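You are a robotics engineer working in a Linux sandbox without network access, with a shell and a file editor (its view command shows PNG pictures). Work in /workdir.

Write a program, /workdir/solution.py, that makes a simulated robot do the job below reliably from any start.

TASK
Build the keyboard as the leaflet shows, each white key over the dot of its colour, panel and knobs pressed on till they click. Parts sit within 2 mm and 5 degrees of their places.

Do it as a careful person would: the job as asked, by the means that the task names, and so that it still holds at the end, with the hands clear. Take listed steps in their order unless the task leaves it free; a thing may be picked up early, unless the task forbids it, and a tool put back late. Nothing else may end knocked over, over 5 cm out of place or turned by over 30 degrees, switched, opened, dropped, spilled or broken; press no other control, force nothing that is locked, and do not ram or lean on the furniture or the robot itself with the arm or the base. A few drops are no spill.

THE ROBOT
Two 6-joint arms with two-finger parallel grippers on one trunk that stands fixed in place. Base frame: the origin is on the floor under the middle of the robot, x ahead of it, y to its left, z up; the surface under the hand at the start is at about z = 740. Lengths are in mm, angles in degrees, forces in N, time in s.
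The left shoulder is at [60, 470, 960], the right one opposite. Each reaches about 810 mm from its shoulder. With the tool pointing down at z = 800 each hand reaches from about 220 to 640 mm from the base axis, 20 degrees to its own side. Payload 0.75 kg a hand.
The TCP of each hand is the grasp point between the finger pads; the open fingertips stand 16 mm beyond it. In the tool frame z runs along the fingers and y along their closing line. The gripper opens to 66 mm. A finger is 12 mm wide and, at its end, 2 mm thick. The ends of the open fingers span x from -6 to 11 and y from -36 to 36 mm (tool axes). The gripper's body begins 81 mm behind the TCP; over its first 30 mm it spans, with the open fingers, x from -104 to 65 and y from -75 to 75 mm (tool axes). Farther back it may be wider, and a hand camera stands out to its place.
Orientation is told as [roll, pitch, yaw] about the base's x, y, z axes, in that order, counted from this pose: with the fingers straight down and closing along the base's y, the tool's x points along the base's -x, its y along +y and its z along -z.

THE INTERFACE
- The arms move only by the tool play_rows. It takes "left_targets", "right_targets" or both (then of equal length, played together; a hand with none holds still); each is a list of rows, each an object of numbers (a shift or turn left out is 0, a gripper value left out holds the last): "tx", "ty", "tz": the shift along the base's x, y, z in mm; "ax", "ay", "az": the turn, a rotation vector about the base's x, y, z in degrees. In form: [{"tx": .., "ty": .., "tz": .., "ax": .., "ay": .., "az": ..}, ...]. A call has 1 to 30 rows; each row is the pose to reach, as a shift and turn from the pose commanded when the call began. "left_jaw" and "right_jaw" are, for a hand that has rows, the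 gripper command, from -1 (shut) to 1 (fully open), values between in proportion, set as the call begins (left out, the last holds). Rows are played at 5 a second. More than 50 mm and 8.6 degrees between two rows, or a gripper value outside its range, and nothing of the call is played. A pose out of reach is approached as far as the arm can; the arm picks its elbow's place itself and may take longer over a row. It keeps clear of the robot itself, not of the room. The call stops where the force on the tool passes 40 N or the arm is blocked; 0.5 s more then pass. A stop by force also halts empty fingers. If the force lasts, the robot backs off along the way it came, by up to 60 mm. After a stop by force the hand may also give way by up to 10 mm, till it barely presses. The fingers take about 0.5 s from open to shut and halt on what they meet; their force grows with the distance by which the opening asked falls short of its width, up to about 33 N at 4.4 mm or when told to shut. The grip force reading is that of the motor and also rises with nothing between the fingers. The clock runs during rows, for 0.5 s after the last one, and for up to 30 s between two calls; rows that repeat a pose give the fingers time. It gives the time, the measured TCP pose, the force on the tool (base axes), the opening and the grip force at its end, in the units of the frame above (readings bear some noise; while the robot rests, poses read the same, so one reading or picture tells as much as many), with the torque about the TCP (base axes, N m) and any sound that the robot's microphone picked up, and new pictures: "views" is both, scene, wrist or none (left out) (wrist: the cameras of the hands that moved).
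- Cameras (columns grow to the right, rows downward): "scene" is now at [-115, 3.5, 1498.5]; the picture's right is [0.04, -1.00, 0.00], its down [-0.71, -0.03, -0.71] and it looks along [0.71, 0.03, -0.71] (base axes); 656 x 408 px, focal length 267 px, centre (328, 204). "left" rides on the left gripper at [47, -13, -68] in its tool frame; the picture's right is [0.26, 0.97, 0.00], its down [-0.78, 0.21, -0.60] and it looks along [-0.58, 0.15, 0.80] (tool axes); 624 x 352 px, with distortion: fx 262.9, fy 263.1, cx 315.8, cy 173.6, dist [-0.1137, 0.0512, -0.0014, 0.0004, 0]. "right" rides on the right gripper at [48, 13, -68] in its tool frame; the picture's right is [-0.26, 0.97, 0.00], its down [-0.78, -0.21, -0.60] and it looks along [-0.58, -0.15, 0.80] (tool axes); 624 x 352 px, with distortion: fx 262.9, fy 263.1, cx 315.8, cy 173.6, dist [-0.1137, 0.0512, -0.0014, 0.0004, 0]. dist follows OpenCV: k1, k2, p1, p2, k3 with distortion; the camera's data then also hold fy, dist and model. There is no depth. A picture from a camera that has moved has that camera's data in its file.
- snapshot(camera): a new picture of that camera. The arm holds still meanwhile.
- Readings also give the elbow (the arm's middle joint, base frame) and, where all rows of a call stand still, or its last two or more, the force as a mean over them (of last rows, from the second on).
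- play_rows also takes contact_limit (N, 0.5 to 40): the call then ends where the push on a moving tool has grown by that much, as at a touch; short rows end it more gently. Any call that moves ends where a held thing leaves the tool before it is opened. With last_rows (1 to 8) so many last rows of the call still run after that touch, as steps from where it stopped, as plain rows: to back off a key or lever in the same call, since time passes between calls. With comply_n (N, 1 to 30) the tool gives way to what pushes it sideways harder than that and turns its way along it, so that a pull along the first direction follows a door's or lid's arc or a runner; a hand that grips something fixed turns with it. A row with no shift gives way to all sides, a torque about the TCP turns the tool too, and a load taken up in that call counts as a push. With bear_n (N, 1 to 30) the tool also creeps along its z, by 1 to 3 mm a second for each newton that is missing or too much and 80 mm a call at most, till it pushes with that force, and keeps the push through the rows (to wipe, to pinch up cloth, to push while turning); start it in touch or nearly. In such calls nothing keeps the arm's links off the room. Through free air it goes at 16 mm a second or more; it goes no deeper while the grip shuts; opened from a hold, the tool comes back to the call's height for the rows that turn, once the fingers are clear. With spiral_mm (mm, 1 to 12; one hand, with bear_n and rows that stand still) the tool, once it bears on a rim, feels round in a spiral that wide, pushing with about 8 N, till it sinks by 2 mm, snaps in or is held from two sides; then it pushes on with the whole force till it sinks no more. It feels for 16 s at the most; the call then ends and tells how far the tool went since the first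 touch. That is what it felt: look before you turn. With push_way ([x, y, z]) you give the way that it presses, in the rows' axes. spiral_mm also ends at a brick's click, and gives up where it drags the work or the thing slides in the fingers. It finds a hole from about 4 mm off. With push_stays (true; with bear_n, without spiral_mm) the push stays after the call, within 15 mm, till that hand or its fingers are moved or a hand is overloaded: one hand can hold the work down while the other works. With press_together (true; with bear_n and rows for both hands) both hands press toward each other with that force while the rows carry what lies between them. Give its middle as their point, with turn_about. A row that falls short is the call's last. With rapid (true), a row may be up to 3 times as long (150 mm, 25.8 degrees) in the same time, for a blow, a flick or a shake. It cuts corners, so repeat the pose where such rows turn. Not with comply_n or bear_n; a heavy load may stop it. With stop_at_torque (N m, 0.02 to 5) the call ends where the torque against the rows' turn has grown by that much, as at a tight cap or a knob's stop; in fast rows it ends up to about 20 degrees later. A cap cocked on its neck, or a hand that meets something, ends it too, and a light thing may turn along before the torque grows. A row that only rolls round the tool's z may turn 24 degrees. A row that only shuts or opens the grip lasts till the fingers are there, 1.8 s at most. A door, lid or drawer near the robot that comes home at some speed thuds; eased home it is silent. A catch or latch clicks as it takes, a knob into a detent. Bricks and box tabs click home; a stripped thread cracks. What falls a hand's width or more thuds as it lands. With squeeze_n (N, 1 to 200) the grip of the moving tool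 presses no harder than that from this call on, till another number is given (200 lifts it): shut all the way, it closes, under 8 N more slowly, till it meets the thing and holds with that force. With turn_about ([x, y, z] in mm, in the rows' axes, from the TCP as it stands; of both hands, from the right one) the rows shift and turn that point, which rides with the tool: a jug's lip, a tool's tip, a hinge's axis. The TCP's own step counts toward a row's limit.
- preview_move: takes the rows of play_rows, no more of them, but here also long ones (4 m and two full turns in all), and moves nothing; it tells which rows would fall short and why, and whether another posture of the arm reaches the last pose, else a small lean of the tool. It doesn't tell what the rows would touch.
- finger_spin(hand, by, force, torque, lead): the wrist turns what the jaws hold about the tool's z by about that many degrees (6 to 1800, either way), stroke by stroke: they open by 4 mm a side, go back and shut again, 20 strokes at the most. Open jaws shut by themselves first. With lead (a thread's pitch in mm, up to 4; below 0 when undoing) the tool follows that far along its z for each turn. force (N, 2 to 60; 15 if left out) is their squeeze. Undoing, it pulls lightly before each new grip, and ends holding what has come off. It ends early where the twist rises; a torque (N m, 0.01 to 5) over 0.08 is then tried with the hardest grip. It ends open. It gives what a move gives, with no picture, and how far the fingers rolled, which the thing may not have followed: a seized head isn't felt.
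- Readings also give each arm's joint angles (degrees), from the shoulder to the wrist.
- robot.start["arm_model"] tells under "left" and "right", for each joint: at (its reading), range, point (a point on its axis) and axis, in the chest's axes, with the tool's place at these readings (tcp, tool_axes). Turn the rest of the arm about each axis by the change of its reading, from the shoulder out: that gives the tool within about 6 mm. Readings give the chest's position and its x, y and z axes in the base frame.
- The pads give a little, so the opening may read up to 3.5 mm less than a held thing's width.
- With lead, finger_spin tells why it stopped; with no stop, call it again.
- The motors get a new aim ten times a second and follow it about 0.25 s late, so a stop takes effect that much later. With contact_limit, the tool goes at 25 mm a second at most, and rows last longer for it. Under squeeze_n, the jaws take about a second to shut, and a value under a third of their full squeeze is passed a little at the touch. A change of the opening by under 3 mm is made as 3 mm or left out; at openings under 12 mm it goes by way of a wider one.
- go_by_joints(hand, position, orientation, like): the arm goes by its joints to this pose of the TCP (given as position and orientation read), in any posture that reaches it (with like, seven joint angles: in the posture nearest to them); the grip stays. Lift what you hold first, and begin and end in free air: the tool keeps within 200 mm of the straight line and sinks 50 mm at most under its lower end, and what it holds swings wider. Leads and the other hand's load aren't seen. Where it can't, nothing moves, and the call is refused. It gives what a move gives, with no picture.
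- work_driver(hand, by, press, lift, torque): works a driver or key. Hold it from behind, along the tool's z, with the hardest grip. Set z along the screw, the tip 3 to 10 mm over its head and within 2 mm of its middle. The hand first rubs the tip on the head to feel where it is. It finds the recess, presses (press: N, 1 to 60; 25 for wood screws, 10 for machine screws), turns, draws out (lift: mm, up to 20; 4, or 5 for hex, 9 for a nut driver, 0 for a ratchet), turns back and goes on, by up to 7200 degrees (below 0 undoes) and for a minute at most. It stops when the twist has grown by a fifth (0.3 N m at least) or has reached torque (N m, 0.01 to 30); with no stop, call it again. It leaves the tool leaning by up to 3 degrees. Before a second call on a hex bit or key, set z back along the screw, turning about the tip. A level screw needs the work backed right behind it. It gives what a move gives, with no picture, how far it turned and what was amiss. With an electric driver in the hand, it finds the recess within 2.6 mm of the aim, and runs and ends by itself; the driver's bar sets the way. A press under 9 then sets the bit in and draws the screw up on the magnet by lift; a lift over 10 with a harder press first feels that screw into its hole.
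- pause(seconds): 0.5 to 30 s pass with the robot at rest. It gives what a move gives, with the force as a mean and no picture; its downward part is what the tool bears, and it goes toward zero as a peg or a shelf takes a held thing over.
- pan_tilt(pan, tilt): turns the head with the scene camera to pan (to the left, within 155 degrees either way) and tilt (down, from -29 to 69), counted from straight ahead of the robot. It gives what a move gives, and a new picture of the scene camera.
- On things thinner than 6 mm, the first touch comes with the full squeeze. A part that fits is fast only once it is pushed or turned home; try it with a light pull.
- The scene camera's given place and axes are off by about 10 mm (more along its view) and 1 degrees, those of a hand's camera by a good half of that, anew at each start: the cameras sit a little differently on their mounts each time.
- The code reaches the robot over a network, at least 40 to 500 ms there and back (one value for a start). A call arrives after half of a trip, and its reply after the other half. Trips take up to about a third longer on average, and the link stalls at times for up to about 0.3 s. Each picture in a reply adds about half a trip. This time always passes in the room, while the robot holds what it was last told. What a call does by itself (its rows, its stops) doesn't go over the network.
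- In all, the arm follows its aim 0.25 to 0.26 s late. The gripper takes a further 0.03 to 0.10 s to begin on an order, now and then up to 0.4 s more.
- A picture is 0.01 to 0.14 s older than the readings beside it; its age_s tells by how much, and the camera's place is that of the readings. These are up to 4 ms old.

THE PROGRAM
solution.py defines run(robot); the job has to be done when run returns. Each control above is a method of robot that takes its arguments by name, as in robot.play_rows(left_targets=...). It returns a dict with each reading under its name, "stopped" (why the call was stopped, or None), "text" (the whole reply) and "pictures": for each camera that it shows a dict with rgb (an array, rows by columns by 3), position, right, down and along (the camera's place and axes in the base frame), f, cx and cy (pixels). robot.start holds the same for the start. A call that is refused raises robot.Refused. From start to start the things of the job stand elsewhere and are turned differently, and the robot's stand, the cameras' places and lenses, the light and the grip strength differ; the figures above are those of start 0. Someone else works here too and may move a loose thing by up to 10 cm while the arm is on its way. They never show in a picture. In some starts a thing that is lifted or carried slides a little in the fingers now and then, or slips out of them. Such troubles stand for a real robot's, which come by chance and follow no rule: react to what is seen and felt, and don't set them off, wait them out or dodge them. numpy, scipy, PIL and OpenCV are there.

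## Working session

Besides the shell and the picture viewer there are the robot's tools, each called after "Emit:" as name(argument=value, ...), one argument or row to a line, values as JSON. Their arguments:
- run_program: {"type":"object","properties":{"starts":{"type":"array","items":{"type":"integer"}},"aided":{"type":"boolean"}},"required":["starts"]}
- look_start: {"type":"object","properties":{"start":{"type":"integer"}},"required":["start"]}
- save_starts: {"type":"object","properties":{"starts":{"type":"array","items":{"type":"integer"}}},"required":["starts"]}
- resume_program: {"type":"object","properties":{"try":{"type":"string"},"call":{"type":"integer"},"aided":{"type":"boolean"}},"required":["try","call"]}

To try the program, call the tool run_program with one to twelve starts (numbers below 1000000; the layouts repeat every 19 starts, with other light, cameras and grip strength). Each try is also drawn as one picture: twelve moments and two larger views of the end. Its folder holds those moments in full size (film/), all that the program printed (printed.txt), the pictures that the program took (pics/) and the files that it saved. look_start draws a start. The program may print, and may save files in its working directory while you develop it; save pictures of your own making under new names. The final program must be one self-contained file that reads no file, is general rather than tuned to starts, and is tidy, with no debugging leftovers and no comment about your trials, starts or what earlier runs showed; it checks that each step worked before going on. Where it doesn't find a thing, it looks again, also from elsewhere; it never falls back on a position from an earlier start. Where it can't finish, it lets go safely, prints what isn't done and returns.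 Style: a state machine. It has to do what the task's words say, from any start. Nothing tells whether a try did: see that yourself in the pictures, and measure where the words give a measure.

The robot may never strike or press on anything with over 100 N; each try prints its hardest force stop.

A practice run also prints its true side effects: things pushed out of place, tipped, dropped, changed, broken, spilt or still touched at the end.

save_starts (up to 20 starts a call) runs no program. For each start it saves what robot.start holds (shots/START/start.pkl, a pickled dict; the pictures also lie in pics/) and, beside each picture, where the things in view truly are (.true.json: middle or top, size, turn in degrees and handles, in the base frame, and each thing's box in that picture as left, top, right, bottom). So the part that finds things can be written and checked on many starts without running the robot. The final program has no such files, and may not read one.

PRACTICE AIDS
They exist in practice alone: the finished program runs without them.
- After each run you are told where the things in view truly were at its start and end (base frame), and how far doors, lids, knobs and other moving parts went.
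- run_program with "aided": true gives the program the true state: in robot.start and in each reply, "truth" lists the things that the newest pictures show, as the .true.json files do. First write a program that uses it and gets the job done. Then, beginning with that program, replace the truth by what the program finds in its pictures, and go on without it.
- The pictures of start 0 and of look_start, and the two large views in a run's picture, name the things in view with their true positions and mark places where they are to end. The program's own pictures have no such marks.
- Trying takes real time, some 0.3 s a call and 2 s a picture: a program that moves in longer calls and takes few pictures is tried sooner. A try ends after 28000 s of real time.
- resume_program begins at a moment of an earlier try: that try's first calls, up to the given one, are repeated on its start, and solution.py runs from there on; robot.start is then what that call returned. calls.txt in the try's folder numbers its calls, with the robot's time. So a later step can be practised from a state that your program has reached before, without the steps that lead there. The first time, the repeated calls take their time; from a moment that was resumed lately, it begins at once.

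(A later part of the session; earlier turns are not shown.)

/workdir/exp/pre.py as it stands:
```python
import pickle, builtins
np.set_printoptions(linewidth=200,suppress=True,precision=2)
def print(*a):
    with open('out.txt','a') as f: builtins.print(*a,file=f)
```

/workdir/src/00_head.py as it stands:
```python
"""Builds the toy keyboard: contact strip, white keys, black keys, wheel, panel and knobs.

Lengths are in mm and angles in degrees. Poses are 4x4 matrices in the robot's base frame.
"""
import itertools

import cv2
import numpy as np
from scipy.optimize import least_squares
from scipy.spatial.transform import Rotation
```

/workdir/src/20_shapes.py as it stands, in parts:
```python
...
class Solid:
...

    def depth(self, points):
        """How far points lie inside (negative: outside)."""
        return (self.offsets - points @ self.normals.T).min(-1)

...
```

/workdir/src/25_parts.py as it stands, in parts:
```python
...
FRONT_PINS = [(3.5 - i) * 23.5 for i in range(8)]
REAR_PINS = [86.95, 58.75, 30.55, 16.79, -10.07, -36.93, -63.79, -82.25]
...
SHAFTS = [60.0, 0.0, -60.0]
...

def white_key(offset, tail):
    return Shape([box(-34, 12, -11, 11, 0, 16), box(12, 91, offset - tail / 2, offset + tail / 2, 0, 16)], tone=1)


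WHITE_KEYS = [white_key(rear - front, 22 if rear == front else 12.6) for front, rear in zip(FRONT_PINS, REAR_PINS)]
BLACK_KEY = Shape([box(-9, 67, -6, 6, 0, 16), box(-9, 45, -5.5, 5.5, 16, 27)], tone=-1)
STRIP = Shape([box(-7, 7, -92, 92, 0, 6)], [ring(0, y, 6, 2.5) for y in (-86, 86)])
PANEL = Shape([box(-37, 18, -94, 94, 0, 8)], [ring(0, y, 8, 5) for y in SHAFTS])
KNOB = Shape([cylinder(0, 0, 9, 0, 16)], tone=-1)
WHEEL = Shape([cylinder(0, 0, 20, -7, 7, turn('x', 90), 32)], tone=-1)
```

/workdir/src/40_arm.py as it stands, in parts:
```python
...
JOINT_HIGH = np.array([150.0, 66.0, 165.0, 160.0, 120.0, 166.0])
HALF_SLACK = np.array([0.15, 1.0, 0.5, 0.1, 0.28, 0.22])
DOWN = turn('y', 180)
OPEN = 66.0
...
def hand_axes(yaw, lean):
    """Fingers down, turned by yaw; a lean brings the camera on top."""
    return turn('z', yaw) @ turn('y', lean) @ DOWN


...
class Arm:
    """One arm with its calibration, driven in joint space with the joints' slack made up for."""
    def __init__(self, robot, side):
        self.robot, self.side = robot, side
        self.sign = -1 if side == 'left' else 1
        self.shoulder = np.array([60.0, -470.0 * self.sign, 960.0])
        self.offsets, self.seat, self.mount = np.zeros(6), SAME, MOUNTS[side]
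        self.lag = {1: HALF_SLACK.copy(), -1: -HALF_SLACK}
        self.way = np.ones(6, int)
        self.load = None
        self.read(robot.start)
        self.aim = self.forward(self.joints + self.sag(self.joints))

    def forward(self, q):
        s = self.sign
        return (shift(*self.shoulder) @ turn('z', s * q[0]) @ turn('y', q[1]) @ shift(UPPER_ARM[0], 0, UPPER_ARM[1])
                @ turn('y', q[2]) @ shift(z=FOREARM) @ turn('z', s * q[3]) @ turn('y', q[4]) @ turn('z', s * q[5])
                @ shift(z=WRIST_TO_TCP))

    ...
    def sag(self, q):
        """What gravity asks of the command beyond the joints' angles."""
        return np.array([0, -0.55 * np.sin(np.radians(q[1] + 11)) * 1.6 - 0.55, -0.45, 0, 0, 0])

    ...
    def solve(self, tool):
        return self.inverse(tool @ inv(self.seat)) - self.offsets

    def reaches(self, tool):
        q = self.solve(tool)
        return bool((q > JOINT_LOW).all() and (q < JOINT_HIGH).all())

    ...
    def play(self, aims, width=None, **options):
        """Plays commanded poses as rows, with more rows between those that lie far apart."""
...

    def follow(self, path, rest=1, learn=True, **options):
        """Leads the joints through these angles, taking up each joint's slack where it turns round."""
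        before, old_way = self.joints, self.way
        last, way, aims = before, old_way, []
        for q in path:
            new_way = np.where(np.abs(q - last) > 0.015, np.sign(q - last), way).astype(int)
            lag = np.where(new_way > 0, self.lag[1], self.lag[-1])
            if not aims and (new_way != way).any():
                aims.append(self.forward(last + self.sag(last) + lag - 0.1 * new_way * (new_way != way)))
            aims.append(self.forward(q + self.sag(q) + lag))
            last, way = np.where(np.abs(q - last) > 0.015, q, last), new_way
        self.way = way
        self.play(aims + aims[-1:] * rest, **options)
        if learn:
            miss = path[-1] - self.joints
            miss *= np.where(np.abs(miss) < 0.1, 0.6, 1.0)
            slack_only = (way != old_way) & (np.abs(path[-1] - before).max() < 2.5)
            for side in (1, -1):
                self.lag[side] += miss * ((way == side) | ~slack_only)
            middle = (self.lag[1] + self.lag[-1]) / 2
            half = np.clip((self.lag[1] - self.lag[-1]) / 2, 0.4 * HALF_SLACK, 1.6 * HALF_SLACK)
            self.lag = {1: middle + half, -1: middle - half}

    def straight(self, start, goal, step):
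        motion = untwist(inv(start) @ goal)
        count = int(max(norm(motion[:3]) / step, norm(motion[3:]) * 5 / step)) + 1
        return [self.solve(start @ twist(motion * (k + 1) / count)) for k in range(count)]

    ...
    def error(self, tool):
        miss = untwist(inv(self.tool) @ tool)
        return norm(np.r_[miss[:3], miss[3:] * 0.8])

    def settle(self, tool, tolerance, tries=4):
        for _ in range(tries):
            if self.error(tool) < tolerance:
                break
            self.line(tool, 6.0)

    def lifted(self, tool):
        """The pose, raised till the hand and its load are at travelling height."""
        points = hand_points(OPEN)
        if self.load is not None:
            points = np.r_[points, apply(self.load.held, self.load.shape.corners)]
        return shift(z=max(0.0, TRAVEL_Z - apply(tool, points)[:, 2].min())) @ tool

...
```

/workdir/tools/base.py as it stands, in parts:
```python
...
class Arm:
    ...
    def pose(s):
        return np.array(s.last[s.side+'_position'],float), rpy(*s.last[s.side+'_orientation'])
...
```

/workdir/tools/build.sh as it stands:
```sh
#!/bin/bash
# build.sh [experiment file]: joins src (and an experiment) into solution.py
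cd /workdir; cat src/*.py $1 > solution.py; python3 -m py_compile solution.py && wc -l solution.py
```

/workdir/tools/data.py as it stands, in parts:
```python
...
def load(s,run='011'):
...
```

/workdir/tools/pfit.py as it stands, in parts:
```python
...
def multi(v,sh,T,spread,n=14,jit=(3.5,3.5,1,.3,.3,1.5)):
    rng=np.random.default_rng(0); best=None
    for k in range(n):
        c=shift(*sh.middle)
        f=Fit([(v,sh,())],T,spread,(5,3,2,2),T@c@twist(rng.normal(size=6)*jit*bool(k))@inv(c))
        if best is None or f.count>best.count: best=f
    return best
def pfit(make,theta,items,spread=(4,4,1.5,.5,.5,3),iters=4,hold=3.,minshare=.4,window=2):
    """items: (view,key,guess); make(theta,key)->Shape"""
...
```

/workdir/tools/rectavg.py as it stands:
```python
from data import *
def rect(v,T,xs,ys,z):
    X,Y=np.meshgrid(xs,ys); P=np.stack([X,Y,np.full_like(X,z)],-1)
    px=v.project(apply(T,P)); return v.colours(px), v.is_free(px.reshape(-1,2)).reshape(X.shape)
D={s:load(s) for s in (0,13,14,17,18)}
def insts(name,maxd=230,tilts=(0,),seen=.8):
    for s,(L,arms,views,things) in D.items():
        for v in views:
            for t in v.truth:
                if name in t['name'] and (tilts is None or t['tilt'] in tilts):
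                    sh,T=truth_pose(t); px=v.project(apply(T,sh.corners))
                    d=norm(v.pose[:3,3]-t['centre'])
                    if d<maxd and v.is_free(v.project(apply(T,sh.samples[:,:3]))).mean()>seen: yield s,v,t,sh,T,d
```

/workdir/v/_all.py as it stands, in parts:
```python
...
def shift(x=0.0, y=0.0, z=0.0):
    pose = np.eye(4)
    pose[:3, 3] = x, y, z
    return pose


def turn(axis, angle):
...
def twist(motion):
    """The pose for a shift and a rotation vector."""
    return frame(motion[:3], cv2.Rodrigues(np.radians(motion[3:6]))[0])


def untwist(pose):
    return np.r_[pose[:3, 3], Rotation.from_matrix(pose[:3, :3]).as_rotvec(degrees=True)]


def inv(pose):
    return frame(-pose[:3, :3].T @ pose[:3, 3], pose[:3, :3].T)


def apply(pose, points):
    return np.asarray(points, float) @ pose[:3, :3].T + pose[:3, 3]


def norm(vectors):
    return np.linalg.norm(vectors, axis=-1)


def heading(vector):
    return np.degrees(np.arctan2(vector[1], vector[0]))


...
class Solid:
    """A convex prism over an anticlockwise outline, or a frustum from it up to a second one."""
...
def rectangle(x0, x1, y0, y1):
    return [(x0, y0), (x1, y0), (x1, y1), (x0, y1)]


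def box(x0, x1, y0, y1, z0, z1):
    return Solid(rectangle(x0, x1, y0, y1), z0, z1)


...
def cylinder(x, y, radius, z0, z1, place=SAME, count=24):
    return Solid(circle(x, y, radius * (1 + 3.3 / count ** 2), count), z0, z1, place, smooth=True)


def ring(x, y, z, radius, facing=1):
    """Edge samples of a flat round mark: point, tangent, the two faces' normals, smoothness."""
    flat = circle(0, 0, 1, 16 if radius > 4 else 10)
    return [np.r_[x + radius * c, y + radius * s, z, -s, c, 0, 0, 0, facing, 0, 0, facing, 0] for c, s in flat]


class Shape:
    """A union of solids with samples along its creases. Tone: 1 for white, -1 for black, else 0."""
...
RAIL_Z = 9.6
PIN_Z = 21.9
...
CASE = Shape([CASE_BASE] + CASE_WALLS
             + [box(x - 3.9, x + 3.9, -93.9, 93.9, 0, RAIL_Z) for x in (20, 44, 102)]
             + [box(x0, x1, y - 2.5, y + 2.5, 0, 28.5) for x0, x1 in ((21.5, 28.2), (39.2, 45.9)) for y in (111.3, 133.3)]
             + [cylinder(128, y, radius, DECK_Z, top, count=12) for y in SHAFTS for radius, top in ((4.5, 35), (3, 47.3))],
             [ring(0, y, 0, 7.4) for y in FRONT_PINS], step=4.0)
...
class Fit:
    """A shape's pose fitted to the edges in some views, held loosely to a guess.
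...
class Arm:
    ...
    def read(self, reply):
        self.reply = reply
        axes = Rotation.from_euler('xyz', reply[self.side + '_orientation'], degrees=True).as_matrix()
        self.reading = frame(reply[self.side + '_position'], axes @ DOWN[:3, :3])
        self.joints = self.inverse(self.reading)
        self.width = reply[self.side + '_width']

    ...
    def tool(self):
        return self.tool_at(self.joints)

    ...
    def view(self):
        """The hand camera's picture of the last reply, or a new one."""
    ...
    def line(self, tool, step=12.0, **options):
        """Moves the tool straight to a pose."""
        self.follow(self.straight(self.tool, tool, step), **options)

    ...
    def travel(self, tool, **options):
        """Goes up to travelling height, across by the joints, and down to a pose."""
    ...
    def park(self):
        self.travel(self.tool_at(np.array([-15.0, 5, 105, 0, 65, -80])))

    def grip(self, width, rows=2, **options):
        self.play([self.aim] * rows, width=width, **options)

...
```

View /workdir/v/a.png

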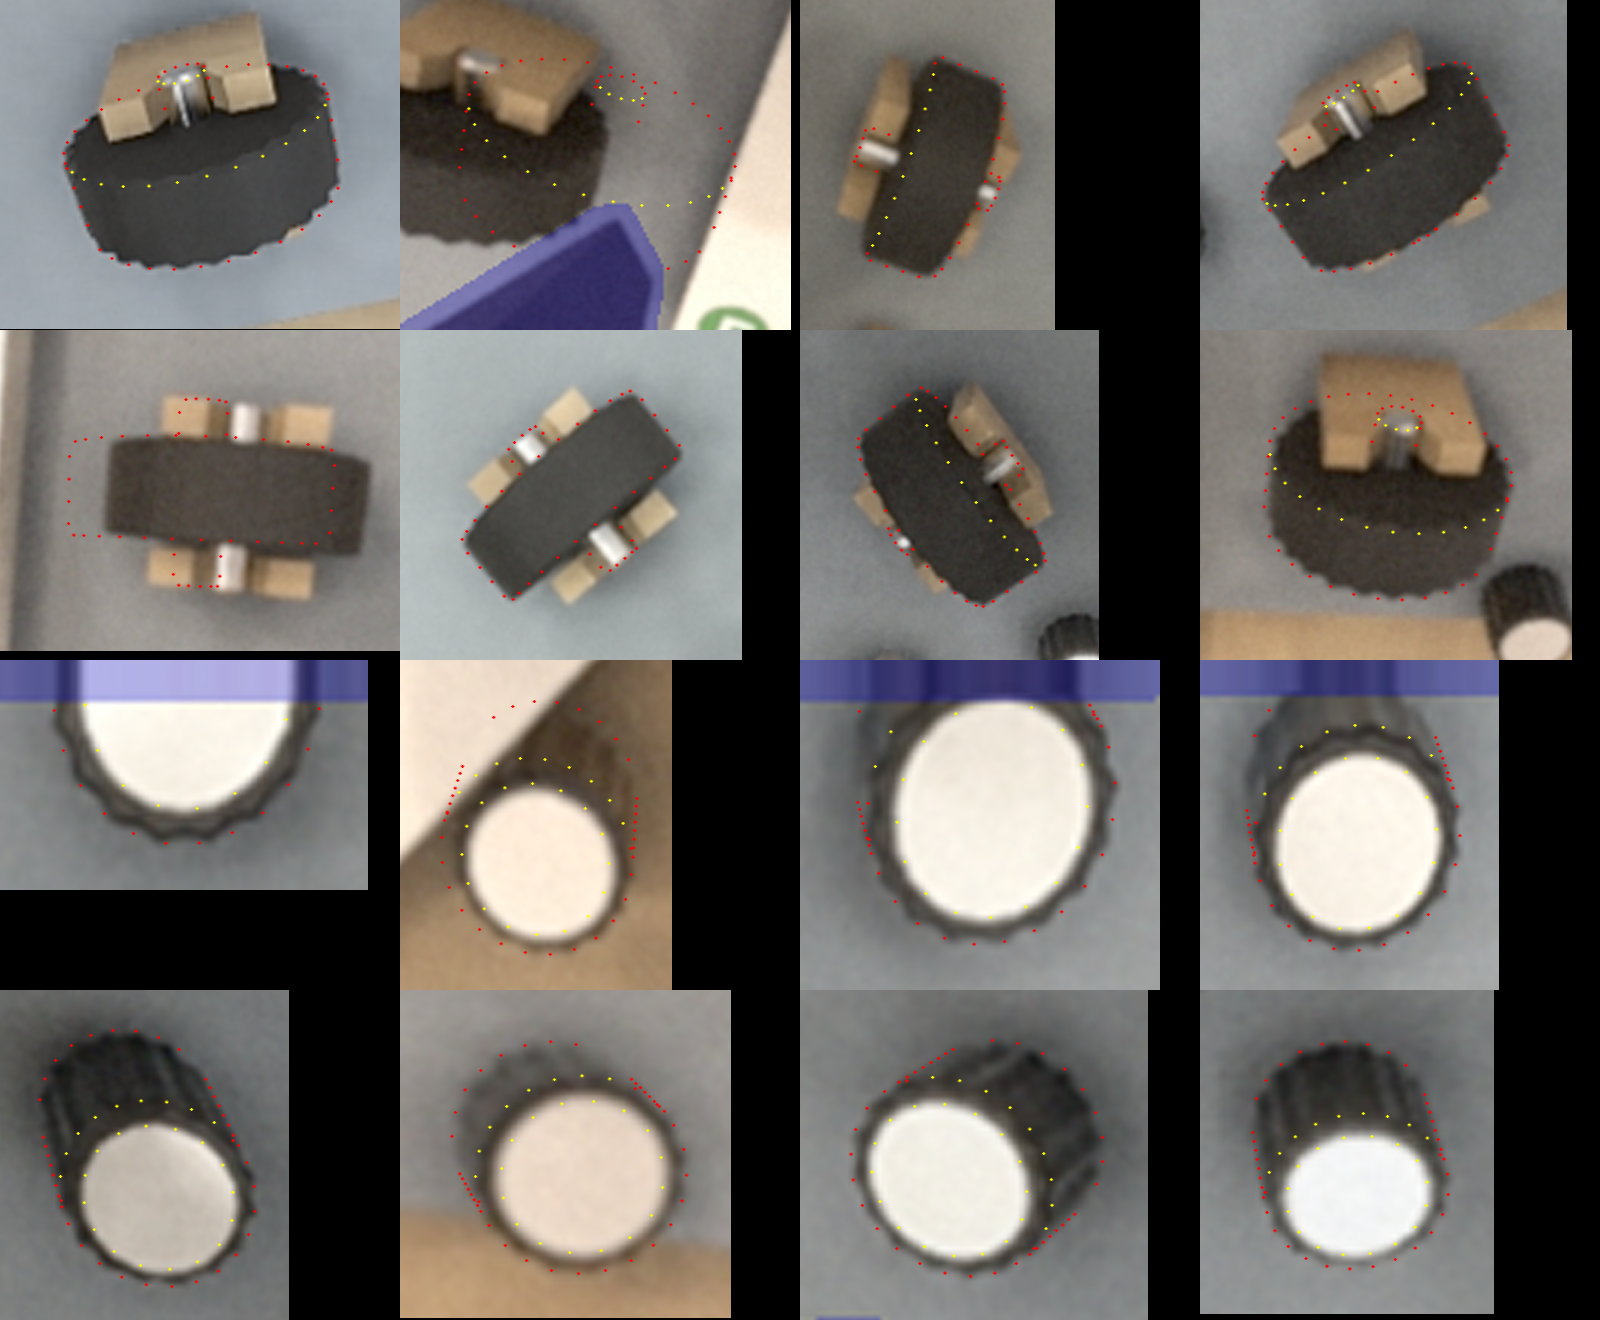

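```bash
cd /workdir && python3 - <<'E'
s=open('src/25_parts.py').read()
a=s.index("def white_key")
s=s[:a]+'''def white_key(offset, tail):
    return Shape([box(-34, 13.7, -11, 11, 0, 15.7), box(13.7, 91, offset - tail / 2, offset + tail / 2, 0, 15.7)],
                 [ring(-18.1, 0, 15.7, 7.45), ring(0, 0, 0, 1.9, -1), ring(82, offset, 0, 1.9, -1)], tone=1)


WHITE_KEYS = [white_key(rear - front, tail) for front, rear, tail in zip(FRONT_PINS, REAR_PINS, [12.6] * 3 + [11.95] * 4 + [22])]
BLACK_KEY = Shape([box(-9, 67, -5.9, 5.9, 0, 15.8),
                   Solid(rectangle(-8.8, 44.7, -5.75, 5.75), 15.8, 26.8, roof=rectangle(-3.1, 44.7, -5.3, 5.3))], step=2.0)
STRIP = Shape([box(-6.9, 6.9, -92, 92, 0, 5.9)], [ring(0, y, 5.9, 2.2) for y in (-86, 86)])
PANEL = Shape([box(-36.7, 17.3, -93.4, 93.4, 0, 7.7)], [ring(0, y, 7.7, 4.9) for y in SHAFTS], tone=1)
KNOB = Shape([cylinder(0, 0, 9.6, 0, 15.6)], [ring(0, 0, 16.4, 7.2)], tone=-1, step=2.0)
WHEEL = Shape([cylinder(0, 0, 19.8, -6.7, 6.7, turn('x', 90), 32), cylinder(0, 0, 3, -14, 14, turn('x', 90), 12)], tone=-1)
'''
open('src/25_parts.py','w').write(s)
E
cd tools; cat > t.py <<'E'
from pfit import *
for s in D: print(s); print(open(f'/workdir/runs/011_start{s}/out.txt').read()) if s==13 else 0
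R={}
for n in NAMES:
    for s,v,t,sh,T,d in insts(n,400,(0,)):
        f=multi(v,sh,T,(15,15,.5,.3,.3,5),30,(8,8,0,0,0,2))
        if f.share>.7: R.setdefault((s,v.side),[]).append((v.tag,n,np.round(T[:2,3]),round(d),np.round((f.pose-T)[:3,3],1),round(heading(f.pose[:3,0])-heading(T[:3,0]),1)))
for k in sorted(R):
    e=np.array([r[4][:2] for r in R[k]]); print(k,len(e),'mean',e.mean(0),'sd',e.std(0),'max',norm(e).max().round(1))
for r in R[13,'right']: print(*r)
E
time python3 t.py
```

```text
0
13
case [ 450.29 -178.59  759.5 ] 0.0
left mount True [ 3.72  1.4  -5.29 -1.21  0.17  0.05]
left -150 45 0.89 641 [-6.41 -1.6  16.67 -2.25  4.51  1.05]
left -90 165 0.88 573 [-0.82 -0.76 -1.25  0.03 -0.36  0.15]
left 0 90 0.81 619 [-1.47 -0.71 -0.15 -0.04  0.33 -0.24]
left -30 180 0.84 794 [-0.13  0.17  0.13 -0.1   0.05 -0.09]
unreach -120
left 150 45 0.85 549 [0.71 0.21 0.08 0.18 0.21 0.2 ]
control err 2.96 [np.float64(2.52), np.float64(2.45), np.float64(4.95)]
black err 3.17 [np.float64(2.43), np.float64(1.44), np.float64(1.31)]
teal err 2.96 [np.float64(2.08), np.float64(1.63), np.float64(0.67)]
right mount True [-2.91 -5.13  5.96 -0.53  0.03 -0.29]
right -150 0 0.72 662 [-25.11  -3.87  -0.05  -0.63   3.86  -0.37]
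right -90 0 0.81 518 [-3.31 -0.89 -3.33 -0.06 -0.18  0.01]
right 0 0 0.73 528 [-0.38 -1.09 -0.68  0.1  -0.1  -0.01]
right -30 30 0.77 693 [ 0.68 -0.07 -0.08 -0.13  0.14  0.04]
right -120 0 0.7 397 [-0.55 -0.54  0.17 -0.04  0.14 -0.05]
right 150 0 0.72 468 [-0.14  0.16  0.09  0.18 -0.17  0.06]
contact err 1.94 [np.float64(1.64), np.float64(1.52), np.float64(2.39)]
modul err 1.63 [np.float64(2.16), np.float64(1.61), np.float64(1.12)]
no knob
green err 1.76 [np.float64(1.39), np.float64(1.16), np.float64(2.72)]
[0.66 0.54 0.65 0.48 0.8  0.41] [ 448.9  -178.54  758.92] [-1.39  0.04 -0.58 -0.06  0.11 -0.01  1.19  0.76 -0.76 -4.92 -1.13  0.14 -0.5   0.05  0.39  0.15  0.66 -0.   -0.22  0.23 -0.6   1.79 -1.98 -3.55 -0.62  0.08 -0.01 -0.22  0.58 -0.04]

14
17
18
(0, 'left') 15 mean [ 5.77 -1.83] sd [1.57 1.44] max 8.8
(0, 'right') 22 mean [ 1.28 -1.95] sd [1.49 1.15] max 5.1
(13, 'left') 5 mean [7.82 2.64] sd [0.22 0.48] max 8.9
(13, 'right') 19 mean [9.64 3.68] sd [0.84 0.55] max 11.2
(14, 'left') 9 mean [6.18 1.09] sd [0.84 0.33] max 7.3
(14, 'right') 12 mean [5.71 0.56] sd [0.55 0.4 ] max 6.3
(17, 'left') 11 mean [-2.96  1.35] sd [0.97 0.6 ] max 4.5
(17, 'right') 11 mean [-2.06  1.3 ] sd [0.36 0.59] max 3.6
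(18, 'left') 14 mean [2.61 0.06] sd [0.9 0.7] max 4.2
(18, 'right') 23 mean [ 1.27 -0.33] sd [0.53 0.42] max 2.0
survey orange [ 376. -385.] 294 [10.1  3.  -0.2] -0.1
survey orange [ 376. -385.] 346 [ 8.3  3.2 -0.4] -0.2
green orange [ 376. -385.] 214 [10.4  3.8  0.2] 0.1
green orange [ 376. -385.] 233 [10.3  3.8  0.1] -0.0
cal yellow [ 352. -190.] 258 [ 8.8  4.6 -0.2] 0.2
survey yellow [ 352. -190.] 354 [10.2  3.5  0.2] 0.1
survey yellow [ 352. -190.] 293 [ 8.3  3.1 -0.6] -0.1
finger green [ 493. -470.] 317 [9.1 4.2 0.3] -0.2
survey green [ 493. -470.] 289 [ 9.9  4.  -0.2] -0.0
contact green [ 493. -470.] 221 [ 9.8  4.3 -0.1] -0.1
modul green [ 493. -470.] 167 [10.2  4.  -0.4] -0.2
modul green [ 493. -470.] 167 [10.2  3.3  0.1] -0.1
green green [ 493. -470.] 137 [10.5  3.3  0.6] -0.1
green green [ 493. -470.] 135 [10.4  3.   1.2] -0.1
survey blue [ 376. -440.] 299 [10.1  2.8 -0.3] -0.2
survey blue [ 376. -440.] 374 [ 8.1  3.2 -0.4] -0.4
modul blue [ 376. -440.] 221 [10.4  4.1 -0.5] -0.1
green blue [ 376. -440.] 198 [ 9.8  4.2 -0.1] 0.1
cal purple [377.  64.] 374 [ 8.2  4.5 -0.2] 0.1
real	0m28.987s
user	0m29.237s
sys	0m0.545s
```

```bash
cd /workdir && cat exp/slack.py; python3 - <<'E'
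s=open('src/20_shapes.py').read()
s=s.replace('''    def depth(self, points):
        """How far''','''    def moved(self, pose):
        other = copy.copy(self)
        other.corners, other.normals = apply(pose, self.corners), self.normals @ pose[:3, :3].T
        other.offsets = self.offsets + other.normals @ pose[:3, 3]
        return other

    def depth(self, points):
        """How far''')
s=s.replace('''    def depth(self, points):
        return np.max''','''    def moved(self, pose):
        other = copy.copy(self)
        other.solids, other.corners = [solid.moved(pose) for solid in self.solids], apply(pose, self.corners)
        ways = self.samples[:, 3:12].reshape(-1, 3, 3) @ pose[:3, :3].T
        other.samples = np.c_[apply(pose, self.samples[:, :3]), ways.reshape(-1, 9), self.samples[:, 12]]
        return other

    def depth(self, points):
        return np.max''')
open('src/20_shapes.py','w').write(s)
s=open('src/00_head.py').read().replace('import itertools','import copy\nimport itertools'); open('src/00_head.py','w').write(s)

s=open('src/40_arm.py').read()
s=s.replace("HALF_SLACK = np.array([0.15, 1.0, 0.5, 0.1, 0.28, 0.22])","HALF_SLACK = np.array([0.1, 1.05, 0.38, 0.14, 0.23, 0.15])")
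s=s.replace("""        self.lag = {1: HALF_SLACK.copy(), -1: -HALF_SLACK}
        self.way = np.ones(6, int)
""","""        self.trim, self.way = np.zeros(6), np.ones(6)
""")
a=s.index("    def follow(");b=s.index("    def straight(")
s=s[:a]+'''    def command(self, q, way):
        return self.forward(q + self.sag(q) + self.trim + HALF_SLACK * way)

    def follow(self, path, rest=1, learn=0.5, way=None, **options):
        """Leads the joints through these angles, taking up each joint's slack where it turns round."""
        last, aims = self.joints, []
        for q in path:
            moving = np.abs(q - last) > 0.015
            self.way = np.where(moving, np.sign(q - last), self.way) if way is None or not aims else way
            aims.append(self.command(q, self.way))
            last = np.where(moving, q, last)
        self.play(aims + aims[-1:] * rest, **options)
        self.trim += learn * (path[-1] - self.joints)

    def swoop(self, tool, drop=0.0, down=(0, 0, -1), learn=0.6, **options):
        """Comes to a pose with every joint turning the way it does in a descent, then sinks by `drop`."""
        q = self.solve(tool)
        rate = self.solve(shift(*down) @ tool) - q
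        way = np.where(rate >= 0, 1.0, -1.0)
        start = q - 4 * rate - way * RUN_UP
        below = [self.solve(shift(*np.multiply(down, depth)) @ tool) for depth in np.linspace(0, drop, int(drop / 3) + 2)]
        self.follow([start, start, q, q] + below * (drop > 0), rest=2, learn=learn * (drop == 0), way=way, **options)

'''+s[b:]
s=s.replace("""        self.follow([start, start, q, q]""","""        self.follow([start], rest=1, learn=0)
        self.follow([q, q]""")
s=s.replace("if way is None or not aims else way","if way is None else way")
a=s.index("    def settle(");b=s.index("    def lifted(")
s=s[:a]+'''    def settle(self, tool, tolerance, tries=4):
        for attempt in range(tries):
            self.swoop(tool, learn=0.5 if attempt else 0.9)
            if self.error(tool) < tolerance:
                break

'''+s[b:]
s=s.replace("DOWN = turn","RUN_UP = np.array([0.15, 0.45, 0.3, 0.3, 0.3, 0.4])\nDOWN = turn")
open('src/40_arm.py','w').write(s)
import pickle,numpy as np
out='CALS={\n'
for st in (0,13,14,17,18):
    L=pickle.load(open(f'runs/011_start{st}/log.pkl','rb'))
    r=lambda a:np.round(a,6).tolist()
    out+=f"{round(L['start']['right_position'][0]+L['start']['left_position'][1])}:({st},{r(L['cal']['case'])},{ {k:[r(x) for x in v] for k,v in L['cal']['arms'].items()} }),\n"
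open('exp/cals.py','w').write(out+'''}
def precal(robot):
    k=robot.start['right_position'][0]+robot.start['left_position'][1] if not hasattr(robot,'_k') else 0
    st,case,d=CALS[min(CALS,key=lambda c:abs(c-k))]
    arms=[Arm(robot,s) for s in ('left','right')]
    for a in arms: a.offsets,a.seat,a.mount=(np.array(x) for x in d[a.side])
    return st,np.array(case),arms
NAMES=['red','orange','yellow','green','teal','blue','purple','pink']
GAUGE={0:(2,-2),13:(9.6,3.7),14:(6,.7),17:(-2.4,1.3),18:(1.7,-.2)}
def truth_pose(t,st):
    n=t['name'].split()[0]
    sh=WHITE_KEYS[NAMES.index(n)] if n in NAMES else dict(black=BLACK_KEY,contact=STRIP,control=PANEL,modulation=WHEEL,ribbed=KNOB)[n]
    return sh,shift(*GAUGE[st])@shift(*t['centre'])@turn('z',t['yaw']+90)@shift(*-sh.middle)@shift(z=-1.5*(n=='contact'))
def multi(sights,T,spread,n=10,jit=(3.5,3.5,1,.3,.3,1.5)):
    rng=np.random.default_rng(0); best=None; c=shift(*sights[0][1].middle)
    for k in range(n):
        f=Fit(sights,T,spread,(5,3,2,2),T@c@twist(rng.normal(size=6)*jit*bool(k))@inv(c))
        if best is None or f.count>best.count: best=f
    return best
''')
print([l[:10] for l in out.split('\n')])
E
cd tools; python3 - <<'E'
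from data import *
for s in (0,14,17,18):
    L,arms,views,things=load(s); a=arms['right']; case=L['cal']['case']; print(s,case[:3,3])
    for t in things:
        if 'key' in t['name'] and t['tilt']==0:
            sh,T=truth_pose(t); g=T@shift(41,0,10)@hand_axes(180,36)@shift(0,0,-16)
            if a.reaches(g) and a.reaches(shift(z=60)@g): print('  ',t['name'],t['centre'],t['yaw'],a.solve(g))
E
```

```text
def run(robot):
    LOG=[]
    try:
        a=Arm(robot,'right'); b=Arm(robot,'left'); b.park(); rng=np.random.default_rng(1)
        for P in ((450,-100,850),(540,-10,850)):
            g=shift(*P)@hand_axes(180,40); print(a.solve(g)); a.travel(g,rest=3)
            for n in (1,3,8):
                for k in range(10):
                    q=a.solve(g@twist(rng.normal(size=6)*[1.5,1.5,1.5,.4,.4,.4])); way=np.sign(q-a.joints)
                    c0=a.inverse(a.aim); c1=q+a.sag(q)+np.where(way>0,a.lag[1],a.lag[-1]); q0=a.joints
                    a.play([a.forward(c0+(c1-c0)*(j+1)/n) for j in range(n)]+[a.forward(c1)])
                    q1=a.joints; r=a.reply
                    a.play([a.aim]*3)
                    LOG.append(dict(P=P,n=n,c0=c0,c1=c1,q0=q0,q1=q1,q2=a.joints,want=q,f=a.reply['right_contact_force']))
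    finally: pickle.dump(LOG,open('log.pkl','wb'))
['CALS={', '458:(0,[[0', '390:(13,[[', '1086:(14,[', '434:(17,[[', '591:(18,[[', '']
0 [ 393.37 -134.03  760.46]
   green dot piano key [450.0, -325.0, 757.0] 174.0 [ 33.57  44.26  87.44 -29.97  74.15 -40.28]
   pink dot piano key [355.0, -280.0, 757.0] -89.0 [  46.73   21.23  139.74 -108.38   24.92  -35.79]
14 [445.41 -31.96 758.65]
   orange dot piano key [405.0, -235.0, 757.0] -90.0 [ 44.22  26.65 125.5  -84.86  25.42 -54.18]
   green dot piano key [405.0, -345.0, 757.0] -89.0 [  26.79   20.75  140.08 -128.13   21.04  -25.9 ]
   pink dot piano key [405.0, -180.0, 757.0] -89.0 [ 50.02  30.64 116.33 -71.05  28.73 -64.92]
17 [439.37 -81.66 759.83]
   black piano key [355.0, 12.0, 762.0] -70.0 [ 67.88  45.17  85.43 -52.16  33.27 -91.17]
   orange dot piano key [405.0, -285.0, 757.0] -90.0 [  39.42   24.14  132.07 -106.32   21.11  -38.92]
   blue dot piano key [503.0, -279.0, 757.0] -168.0 [ 36.62  50.45  74.2  -36.38  73.62 -47.79]
18 [391.38 -33.1  758.94]
   orange dot piano key [412.0, -242.0, 757.0] 101.0 [27.59 51.51 71.28 11.87 91.68 16.56]
   green dot piano key [355.0, -345.0, 757.0] -89.0 [  33.04   17.65  148.63 -130.05   25.28  -15.37]
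   blue dot piano key [355.0, -290.0, 757.0] -90.0 [  43.67   20.22  141.23 -106.47   25.63  -29.03]
   pink dot piano key [302.0, -172.0, 757.0] -170.0 [ 60.62  42.04  91.21 -19.86  77.04 -25.73]
```

```bash
cd /workdir && cat > exp/peck.py <<'E'
def run(robot):
    LOG=[]
    try:
        st,case,arms=precal(robot); b,a=arms; b.park(); a.park()
        truth=robot.pan_tilt(pan=0,tilt=48)['truth']; rng=np.random.default_rng(st); placed=[]
        for name in {0:['pink','green'],14:['green','pink'],17:['orange','blue'],18:['green','blue']}[st]:
            t=[t for t in truth if name in t['name']][0]; sh,T=truth_pose(t,st); i=NAMES.index(name)
            G=shift(41,REAR_PINS[i]-FRONT_PINS[i],15.7-7)@hand_axes(180,36)@shift(0.6,0,-16.1)
            a.travel(shift(z=45)@T@G,width=40,views='wrist',rest=2); v=a.view()
            f=multi([(v,sh,())],T,(8,8,1,.5,.5,4)); print(name,'seen',round(f.share,2),untwist(inv(T)@f.pose)); T=f.pose
            a.settle(shift(z=16)@T@G,1.0); v=a.view()
            f=multi([(v,sh,())],T,(3,3,1,.5,.5,2),4); print('seen',round(f.share,2),untwist(inv(T)@f.pose)); T=f.pose
            a.grip(32); a.swoop(shift(z=12)@T@G,drop=12); print('at grasp',untwist(inv(T@G)@a.tool))
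            held=inv(a.tool)@T
            a.grip(0,5,views='wrist'); print('width',a.width,a.reply['right_finger_force'],untwist(inv(T@G)@a.tool)); LOG.append(('grip',a.reply))
            fix=untwist(inv(inv(G))@held)*[1,0,1,0,1,0]; held=inv(G)@twist(fix)
            slot=shift(20,FRONT_PINS[i],0)
            a.travel(case@slot@shift(z=32)@inv(held),rest=2,views='wrist')
            def look(tag,n=1):
                nonlocal held,case
                v=a.view(); 
                f=multi([(v,sh,())],a.tool@held,(2,.5,1,1.5,3,1),n,(1.5,.3,.5,.5,1,.5)); d=untwist(inv(a.tool@held)@f.pose); held=inv(a.tool)@f.pose
                bl=[(sh,f.pose)]+[(p,case) for p in placed]
                g=multi([(v,CASE,bl)],case,(3,3,3,1,1,1),n,(1.5,1.5,1.5,.2,.2,.2)); e=untwist(inv(case)@g.pose); case=g.pose
                LOG.append((tag,a.reply,a.tool@a.mount,f.pose,case,i))
                print(tag,'key',round(f.share,2),d,'case',round(g.share,2),round(g.count),e)
            def pins():
                P=inv(case@slot)@a.tool@held; o=REAR_PINS[i]-FRONT_PINS[i]
                return apply(P,[(0,0,0),(82,o,0)])-[(0,0,PIN_Z),(82,o,PIN_Z)]
            look('hover',6)
            a.settle(case@slot@shift(z=29)@inv(held),.7); look('hover')
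            for k in range(10):
                off=shift(*rng.normal(size=2)*.4*(k%2))
                goal=case@slot@off@shift(z=28)@inv(held)
                a.swoop(goal,drop=11,views='wrist'); p=pins(); print(k,'off',off[:2,3],'pins',p.ravel(),'F',a.reply['right_contact_force'],'t',a.reply['t'])
                miss=untwist(inv(shift(z=-11)@goal)@a.tool)
                look('peck'); print('   seen',pins().ravel())
                if pins()[:,2].max()<-2.5 and k>6: break
                a.line(goal,6.,learn=0)
            a.swoop(a.tool) if 0 else 0
            a.grip(a.width+8,3,views='wrist'); LOG.append(('open',a.reply))
            a.line(shift(z=25)@a.tool,views='wrist',learn=0); v=a.view()
            g=Fit([(v,CASE,[(sh,case@slot@shift(z=RAIL_Z))])],case,(3,3,3,1,1,1)); f=multi([(v,sh,())],g.pose@slot@shift(z=RAIL_Z),(2,2,5,3,3,2),6,(1,1,3,1,1,1))
            print('END',round(f.share,2),untwist(inv(g.pose@slot)@f.pose)); LOG.append(('end',a.reply,a.tool@a.mount,f.pose,g.pose,i))
            placed.append(sh.moved(slot@shift(z=RAIL_Z)))
        a.park()
    finally: pickle.dump(LOG,open('log.pkl','wb'))
E
tools/build.sh "exp/pre.py exp/cals.py exp/peck.py"
```

```text
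747 solution.py
```

Emit:
run_program(
  starts=[0,14,18],
  aided=true,
)

```text
start 0: the program ran to its end; ended at 207 s after 109 calls; force stops 0; side effects: none; picture: runs/013_start0/film.png
truly, at the start (base frame, mm): red dot piano key middle [355.0, 170.0, 757.0], turned -93.0 degrees; black piano key middle [487.0, 55.0, 762.0], turned -88.0 degrees; orange dot piano key middle [312.0, -494.0, 755.0], turned 165.0 degrees; black piano key middle [487.0, 98.0, 762.0], turned -92.0 degrees; yellow dot piano key middle [583.0, -58.0, 757.0], turned -178.0 degrees; green dot piano key middle [450.0, -325.0, 757.0], turned 174.0 degrees; black piano key middle [356.0, 261.0, 762.0], turned -55.0 degrees; teal dot piano key middle [470.0, 326.0, 748.0], turned -6.0 degrees; black piano key middle [498.0, 225.0, 762.0], turned -110.0 degrees; blue dot piano key middle [438.0, -526.0, 748.0], turned -85.0 degrees; black piano key middle [338.0, 332.0, 753.0], turned 62.0 degrees; purple dot piano key middle [337.0, 104.0, 757.0], turned -85.0 degrees; pink dot piano key middle [355.0, -280.0, 757.0], turned -89.0 degrees; contact strip middle [580.0, -360.0, 761.0], turned -90.0 degrees; modulation wheel middle [495.0, -430.0, 771.0], turned -90.0 degrees; control panel middle [577.0, 140.0, 761.0], turned -90.0 degrees
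truly, at the end (base frame, mm): red dot piano key middle [355.0, 170.0, 757.0], turned -93.0 degrees; black piano key middle [488.0, 55.0, 762.0], turned -88.0 degrees; orange dot piano key middle [312.0, -494.0, 755.0], turned 165.0 degrees; black piano key middle [488.0, 98.0, 762.0], turned -92.0 degrees; yellow dot piano key middle [583.0, -58.0, 757.0], turned -178.0 degrees; green dot piano key middle [441.0, -116.0, 785.0], turned -103.0 degrees; black piano key middle [356.0, 261.0, 762.0], turned -55.0 degrees; teal dot piano key middle [470.0, 326.0, 748.0], turned -6.0 degrees; black piano key middle [498.0, 225.0, 762.0], turned -110.0 degrees; blue dot piano key middle [438.0, -526.0, 748.0], turned -85.0 degrees; black piano key middle [338.0, 332.0, 753.0], turned 62.0 degrees; purple dot piano key middle [337.0, 104.0, 757.0], turned -85.0 degrees; pink dot piano key middle [355.0, -341.0, 757.0], turned -90.0 degrees; contact strip middle [580.0, -360.0, 761.0], turned -90.0 degrees; modulation wheel middle [495.0, -430.0, 771.0], turned -90.0 degrees; control panel middle [577.0, 140.0, 761.0], turned -90.0 degrees

start 14: the program ran to its end; ended at 185 s after 116 calls; force stops 0; side effects: none; picture: runs/013_start14/film.png
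truly, at the start (base frame, mm): red dot piano key middle [423.0, 355.0, 757.0], turned -48.0 degrees; black piano key middle [537.0, 155.0, 762.0], turned -88.0 degrees; orange dot piano key middle [405.0, -235.0, 757.0], turned -90.0 degrees; black piano key middle [537.0, 198.0, 762.0], turned -92.0 degrees; yellow dot piano key middle [336.0, 116.0, 757.0], turned 47.0 degrees; green dot piano key middle [405.0, -345.0, 757.0], turned -89.0 degrees; black piano key middle [537.0, 241.0, 762.0], turned -91.0 degrees; teal dot piano key middle [598.0, 372.0, 752.0], turned 87.0 degrees; black piano key middle [537.0, 284.0, 762.0], turned -88.0 degrees; blue dot piano key middle [386.0, -426.0, 748.0], turned -75.0 degrees; black piano key middle [537.0, 327.0, 762.0], turned -92.0 degrees; purple dot piano key middle [405.0, 215.0, 757.0], turned -87.0 degrees; pink dot piano key middle [405.0, -180.0, 757.0], turned -89.0 degrees; contact strip middle [630.0, -260.0, 761.0], turned -90.0 degrees; modulation wheel middle [545.0, -330.0, 771.0], turned -90.0 degrees; control panel middle [627.0, 240.0, 761.0], turned -90.0 degrees
truly, at the end (base frame, mm): red dot piano key middle [423.0, 355.0, 757.0], turned -48.0 degrees; black piano key middle [537.0, 155.0, 762.0], turned -88.0 degrees; orange dot piano key middle [405.0, -235.0, 757.0], turned -90.0 degrees; black piano key middle [537.0, 198.0, 762.0], turned -92.0 degrees; yellow dot piano key middle [336.0, 116.0, 757.0], turned 47.0 degrees; green dot piano key middle [488.0, -12.0, 785.0], turned -95.0 degrees; black piano key middle [537.0, 241.0, 762.0], turned -91.0 degrees; teal dot piano key middle [598.0, 372.0, 752.0], turned 87.0 degrees; black piano key middle [537.0, 284.0, 762.0], turned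 -88.0 degrees; blue dot piano key middle [386.0, -426.0, 748.0], turned -75.0 degrees; black piano key middle [537.0, 327.0, 762.0], turned -92.0 degrees; purple dot piano key middle [405.0, 215.0, 757.0], turned -87.0 degrees; pink dot piano key middle [486.0, -107.0, 786.0], turned -92.0 degrees; contact strip middle [630.0, -260.0, 761.0], turned -90.0 degrees; modulation wheel middle [545.0, -330.0, 771.0], turned -90.0 degrees; control panel middle [627.0, 240.0, 761.0], turned -90.0 degrees

start 18: the program ran to its end; ended at 174 s after 107 calls; force stops 0; side effects: none; picture: runs/013_start18/film.png
truly, at the start (base frame, mm): red dot piano key middle [341.0, 275.0, 757.0], turned 100.0 degrees; black piano key middle [487.0, 155.0, 762.0], turned -88.0 degrees; orange dot piano key middle [412.0, -242.0, 757.0], turned 101.0 degrees; black piano key middle [487.0, 198.0, 762.0], turned -92.0 degrees; yellow dot piano key middle [250.0, 118.0, 751.0], turned 176.0 degrees; green dot piano key middle [355.0, -345.0, 757.0], turned -89.0 degrees; black piano key middle [482.0, 434.0, 753.0], turned -89.0 degrees; teal dot piano key middle [355.0, 325.0, 757.0], turned -93.0 degrees; black piano key middle [535.0, 385.0, 753.0], turned -61.0 degrees; blue dot piano key middle [355.0, -290.0, 757.0], turned -90.0 degrees; black piano key middle [325.0, 387.0, 758.0], turned 48.0 degrees; purple dot piano key middle [355.0, 215.0, 757.0], turned -87.0 degrees; pink dot piano key middle [302.0, -172.0, 757.0], turned -170.0 degrees; contact strip middle [580.0, -260.0, 761.0], turned -90.0 degrees; modulation wheel middle [494.0, -330.0, 771.0], turned -90.0 degrees; control panel middle [577.0, 240.0, 761.0], turned -90.0 degrees
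truly, at the end (base frame, mm): red dot piano key middle [341.0, 275.0, 757.0], turned 100.0 degrees; black piano key middle [488.0, 155.0, 762.0], turned -88.0 degrees; orange dot piano key middle [412.0, -242.0, 757.0], turned 101.0 degrees; black piano key middle [488.0, 198.0, 762.0], turned -92.0 degrees; yellow dot piano key middle [250.0, 118.0, 751.0], turned 176.0 degrees; green dot piano key middle [454.0, -9.0, 791.0], turned -96.0 degrees; black piano key middle [482.0, 434.0, 753.0], turned -89.0 degrees; teal dot piano key middle [355.0, 325.0, 757.0], turned -93.0 degrees; black piano key middle [535.0, 385.0, 753.0], turned -61.0 degrees; blue dot piano key middle [439.0, -69.0, 777.0], turned -90.0 degrees; black piano key middle [325.0, 387.0, 758.0], turned 48.0 degrees; purple dot piano key middle [355.0, 215.0, 757.0], turned -87.0 degrees; pink dot piano key middle [302.0, -172.0, 757.0], turned -170.0 degrees; contact strip middle [580.0, -260.0, 761.0], turned -90.0 degrees; modulation wheel middle [495.0, -330.0, 771.0], turned -90.0 degrees; control panel middle [577.0, 240.0, 761.0], turned -90.0 degrees
```

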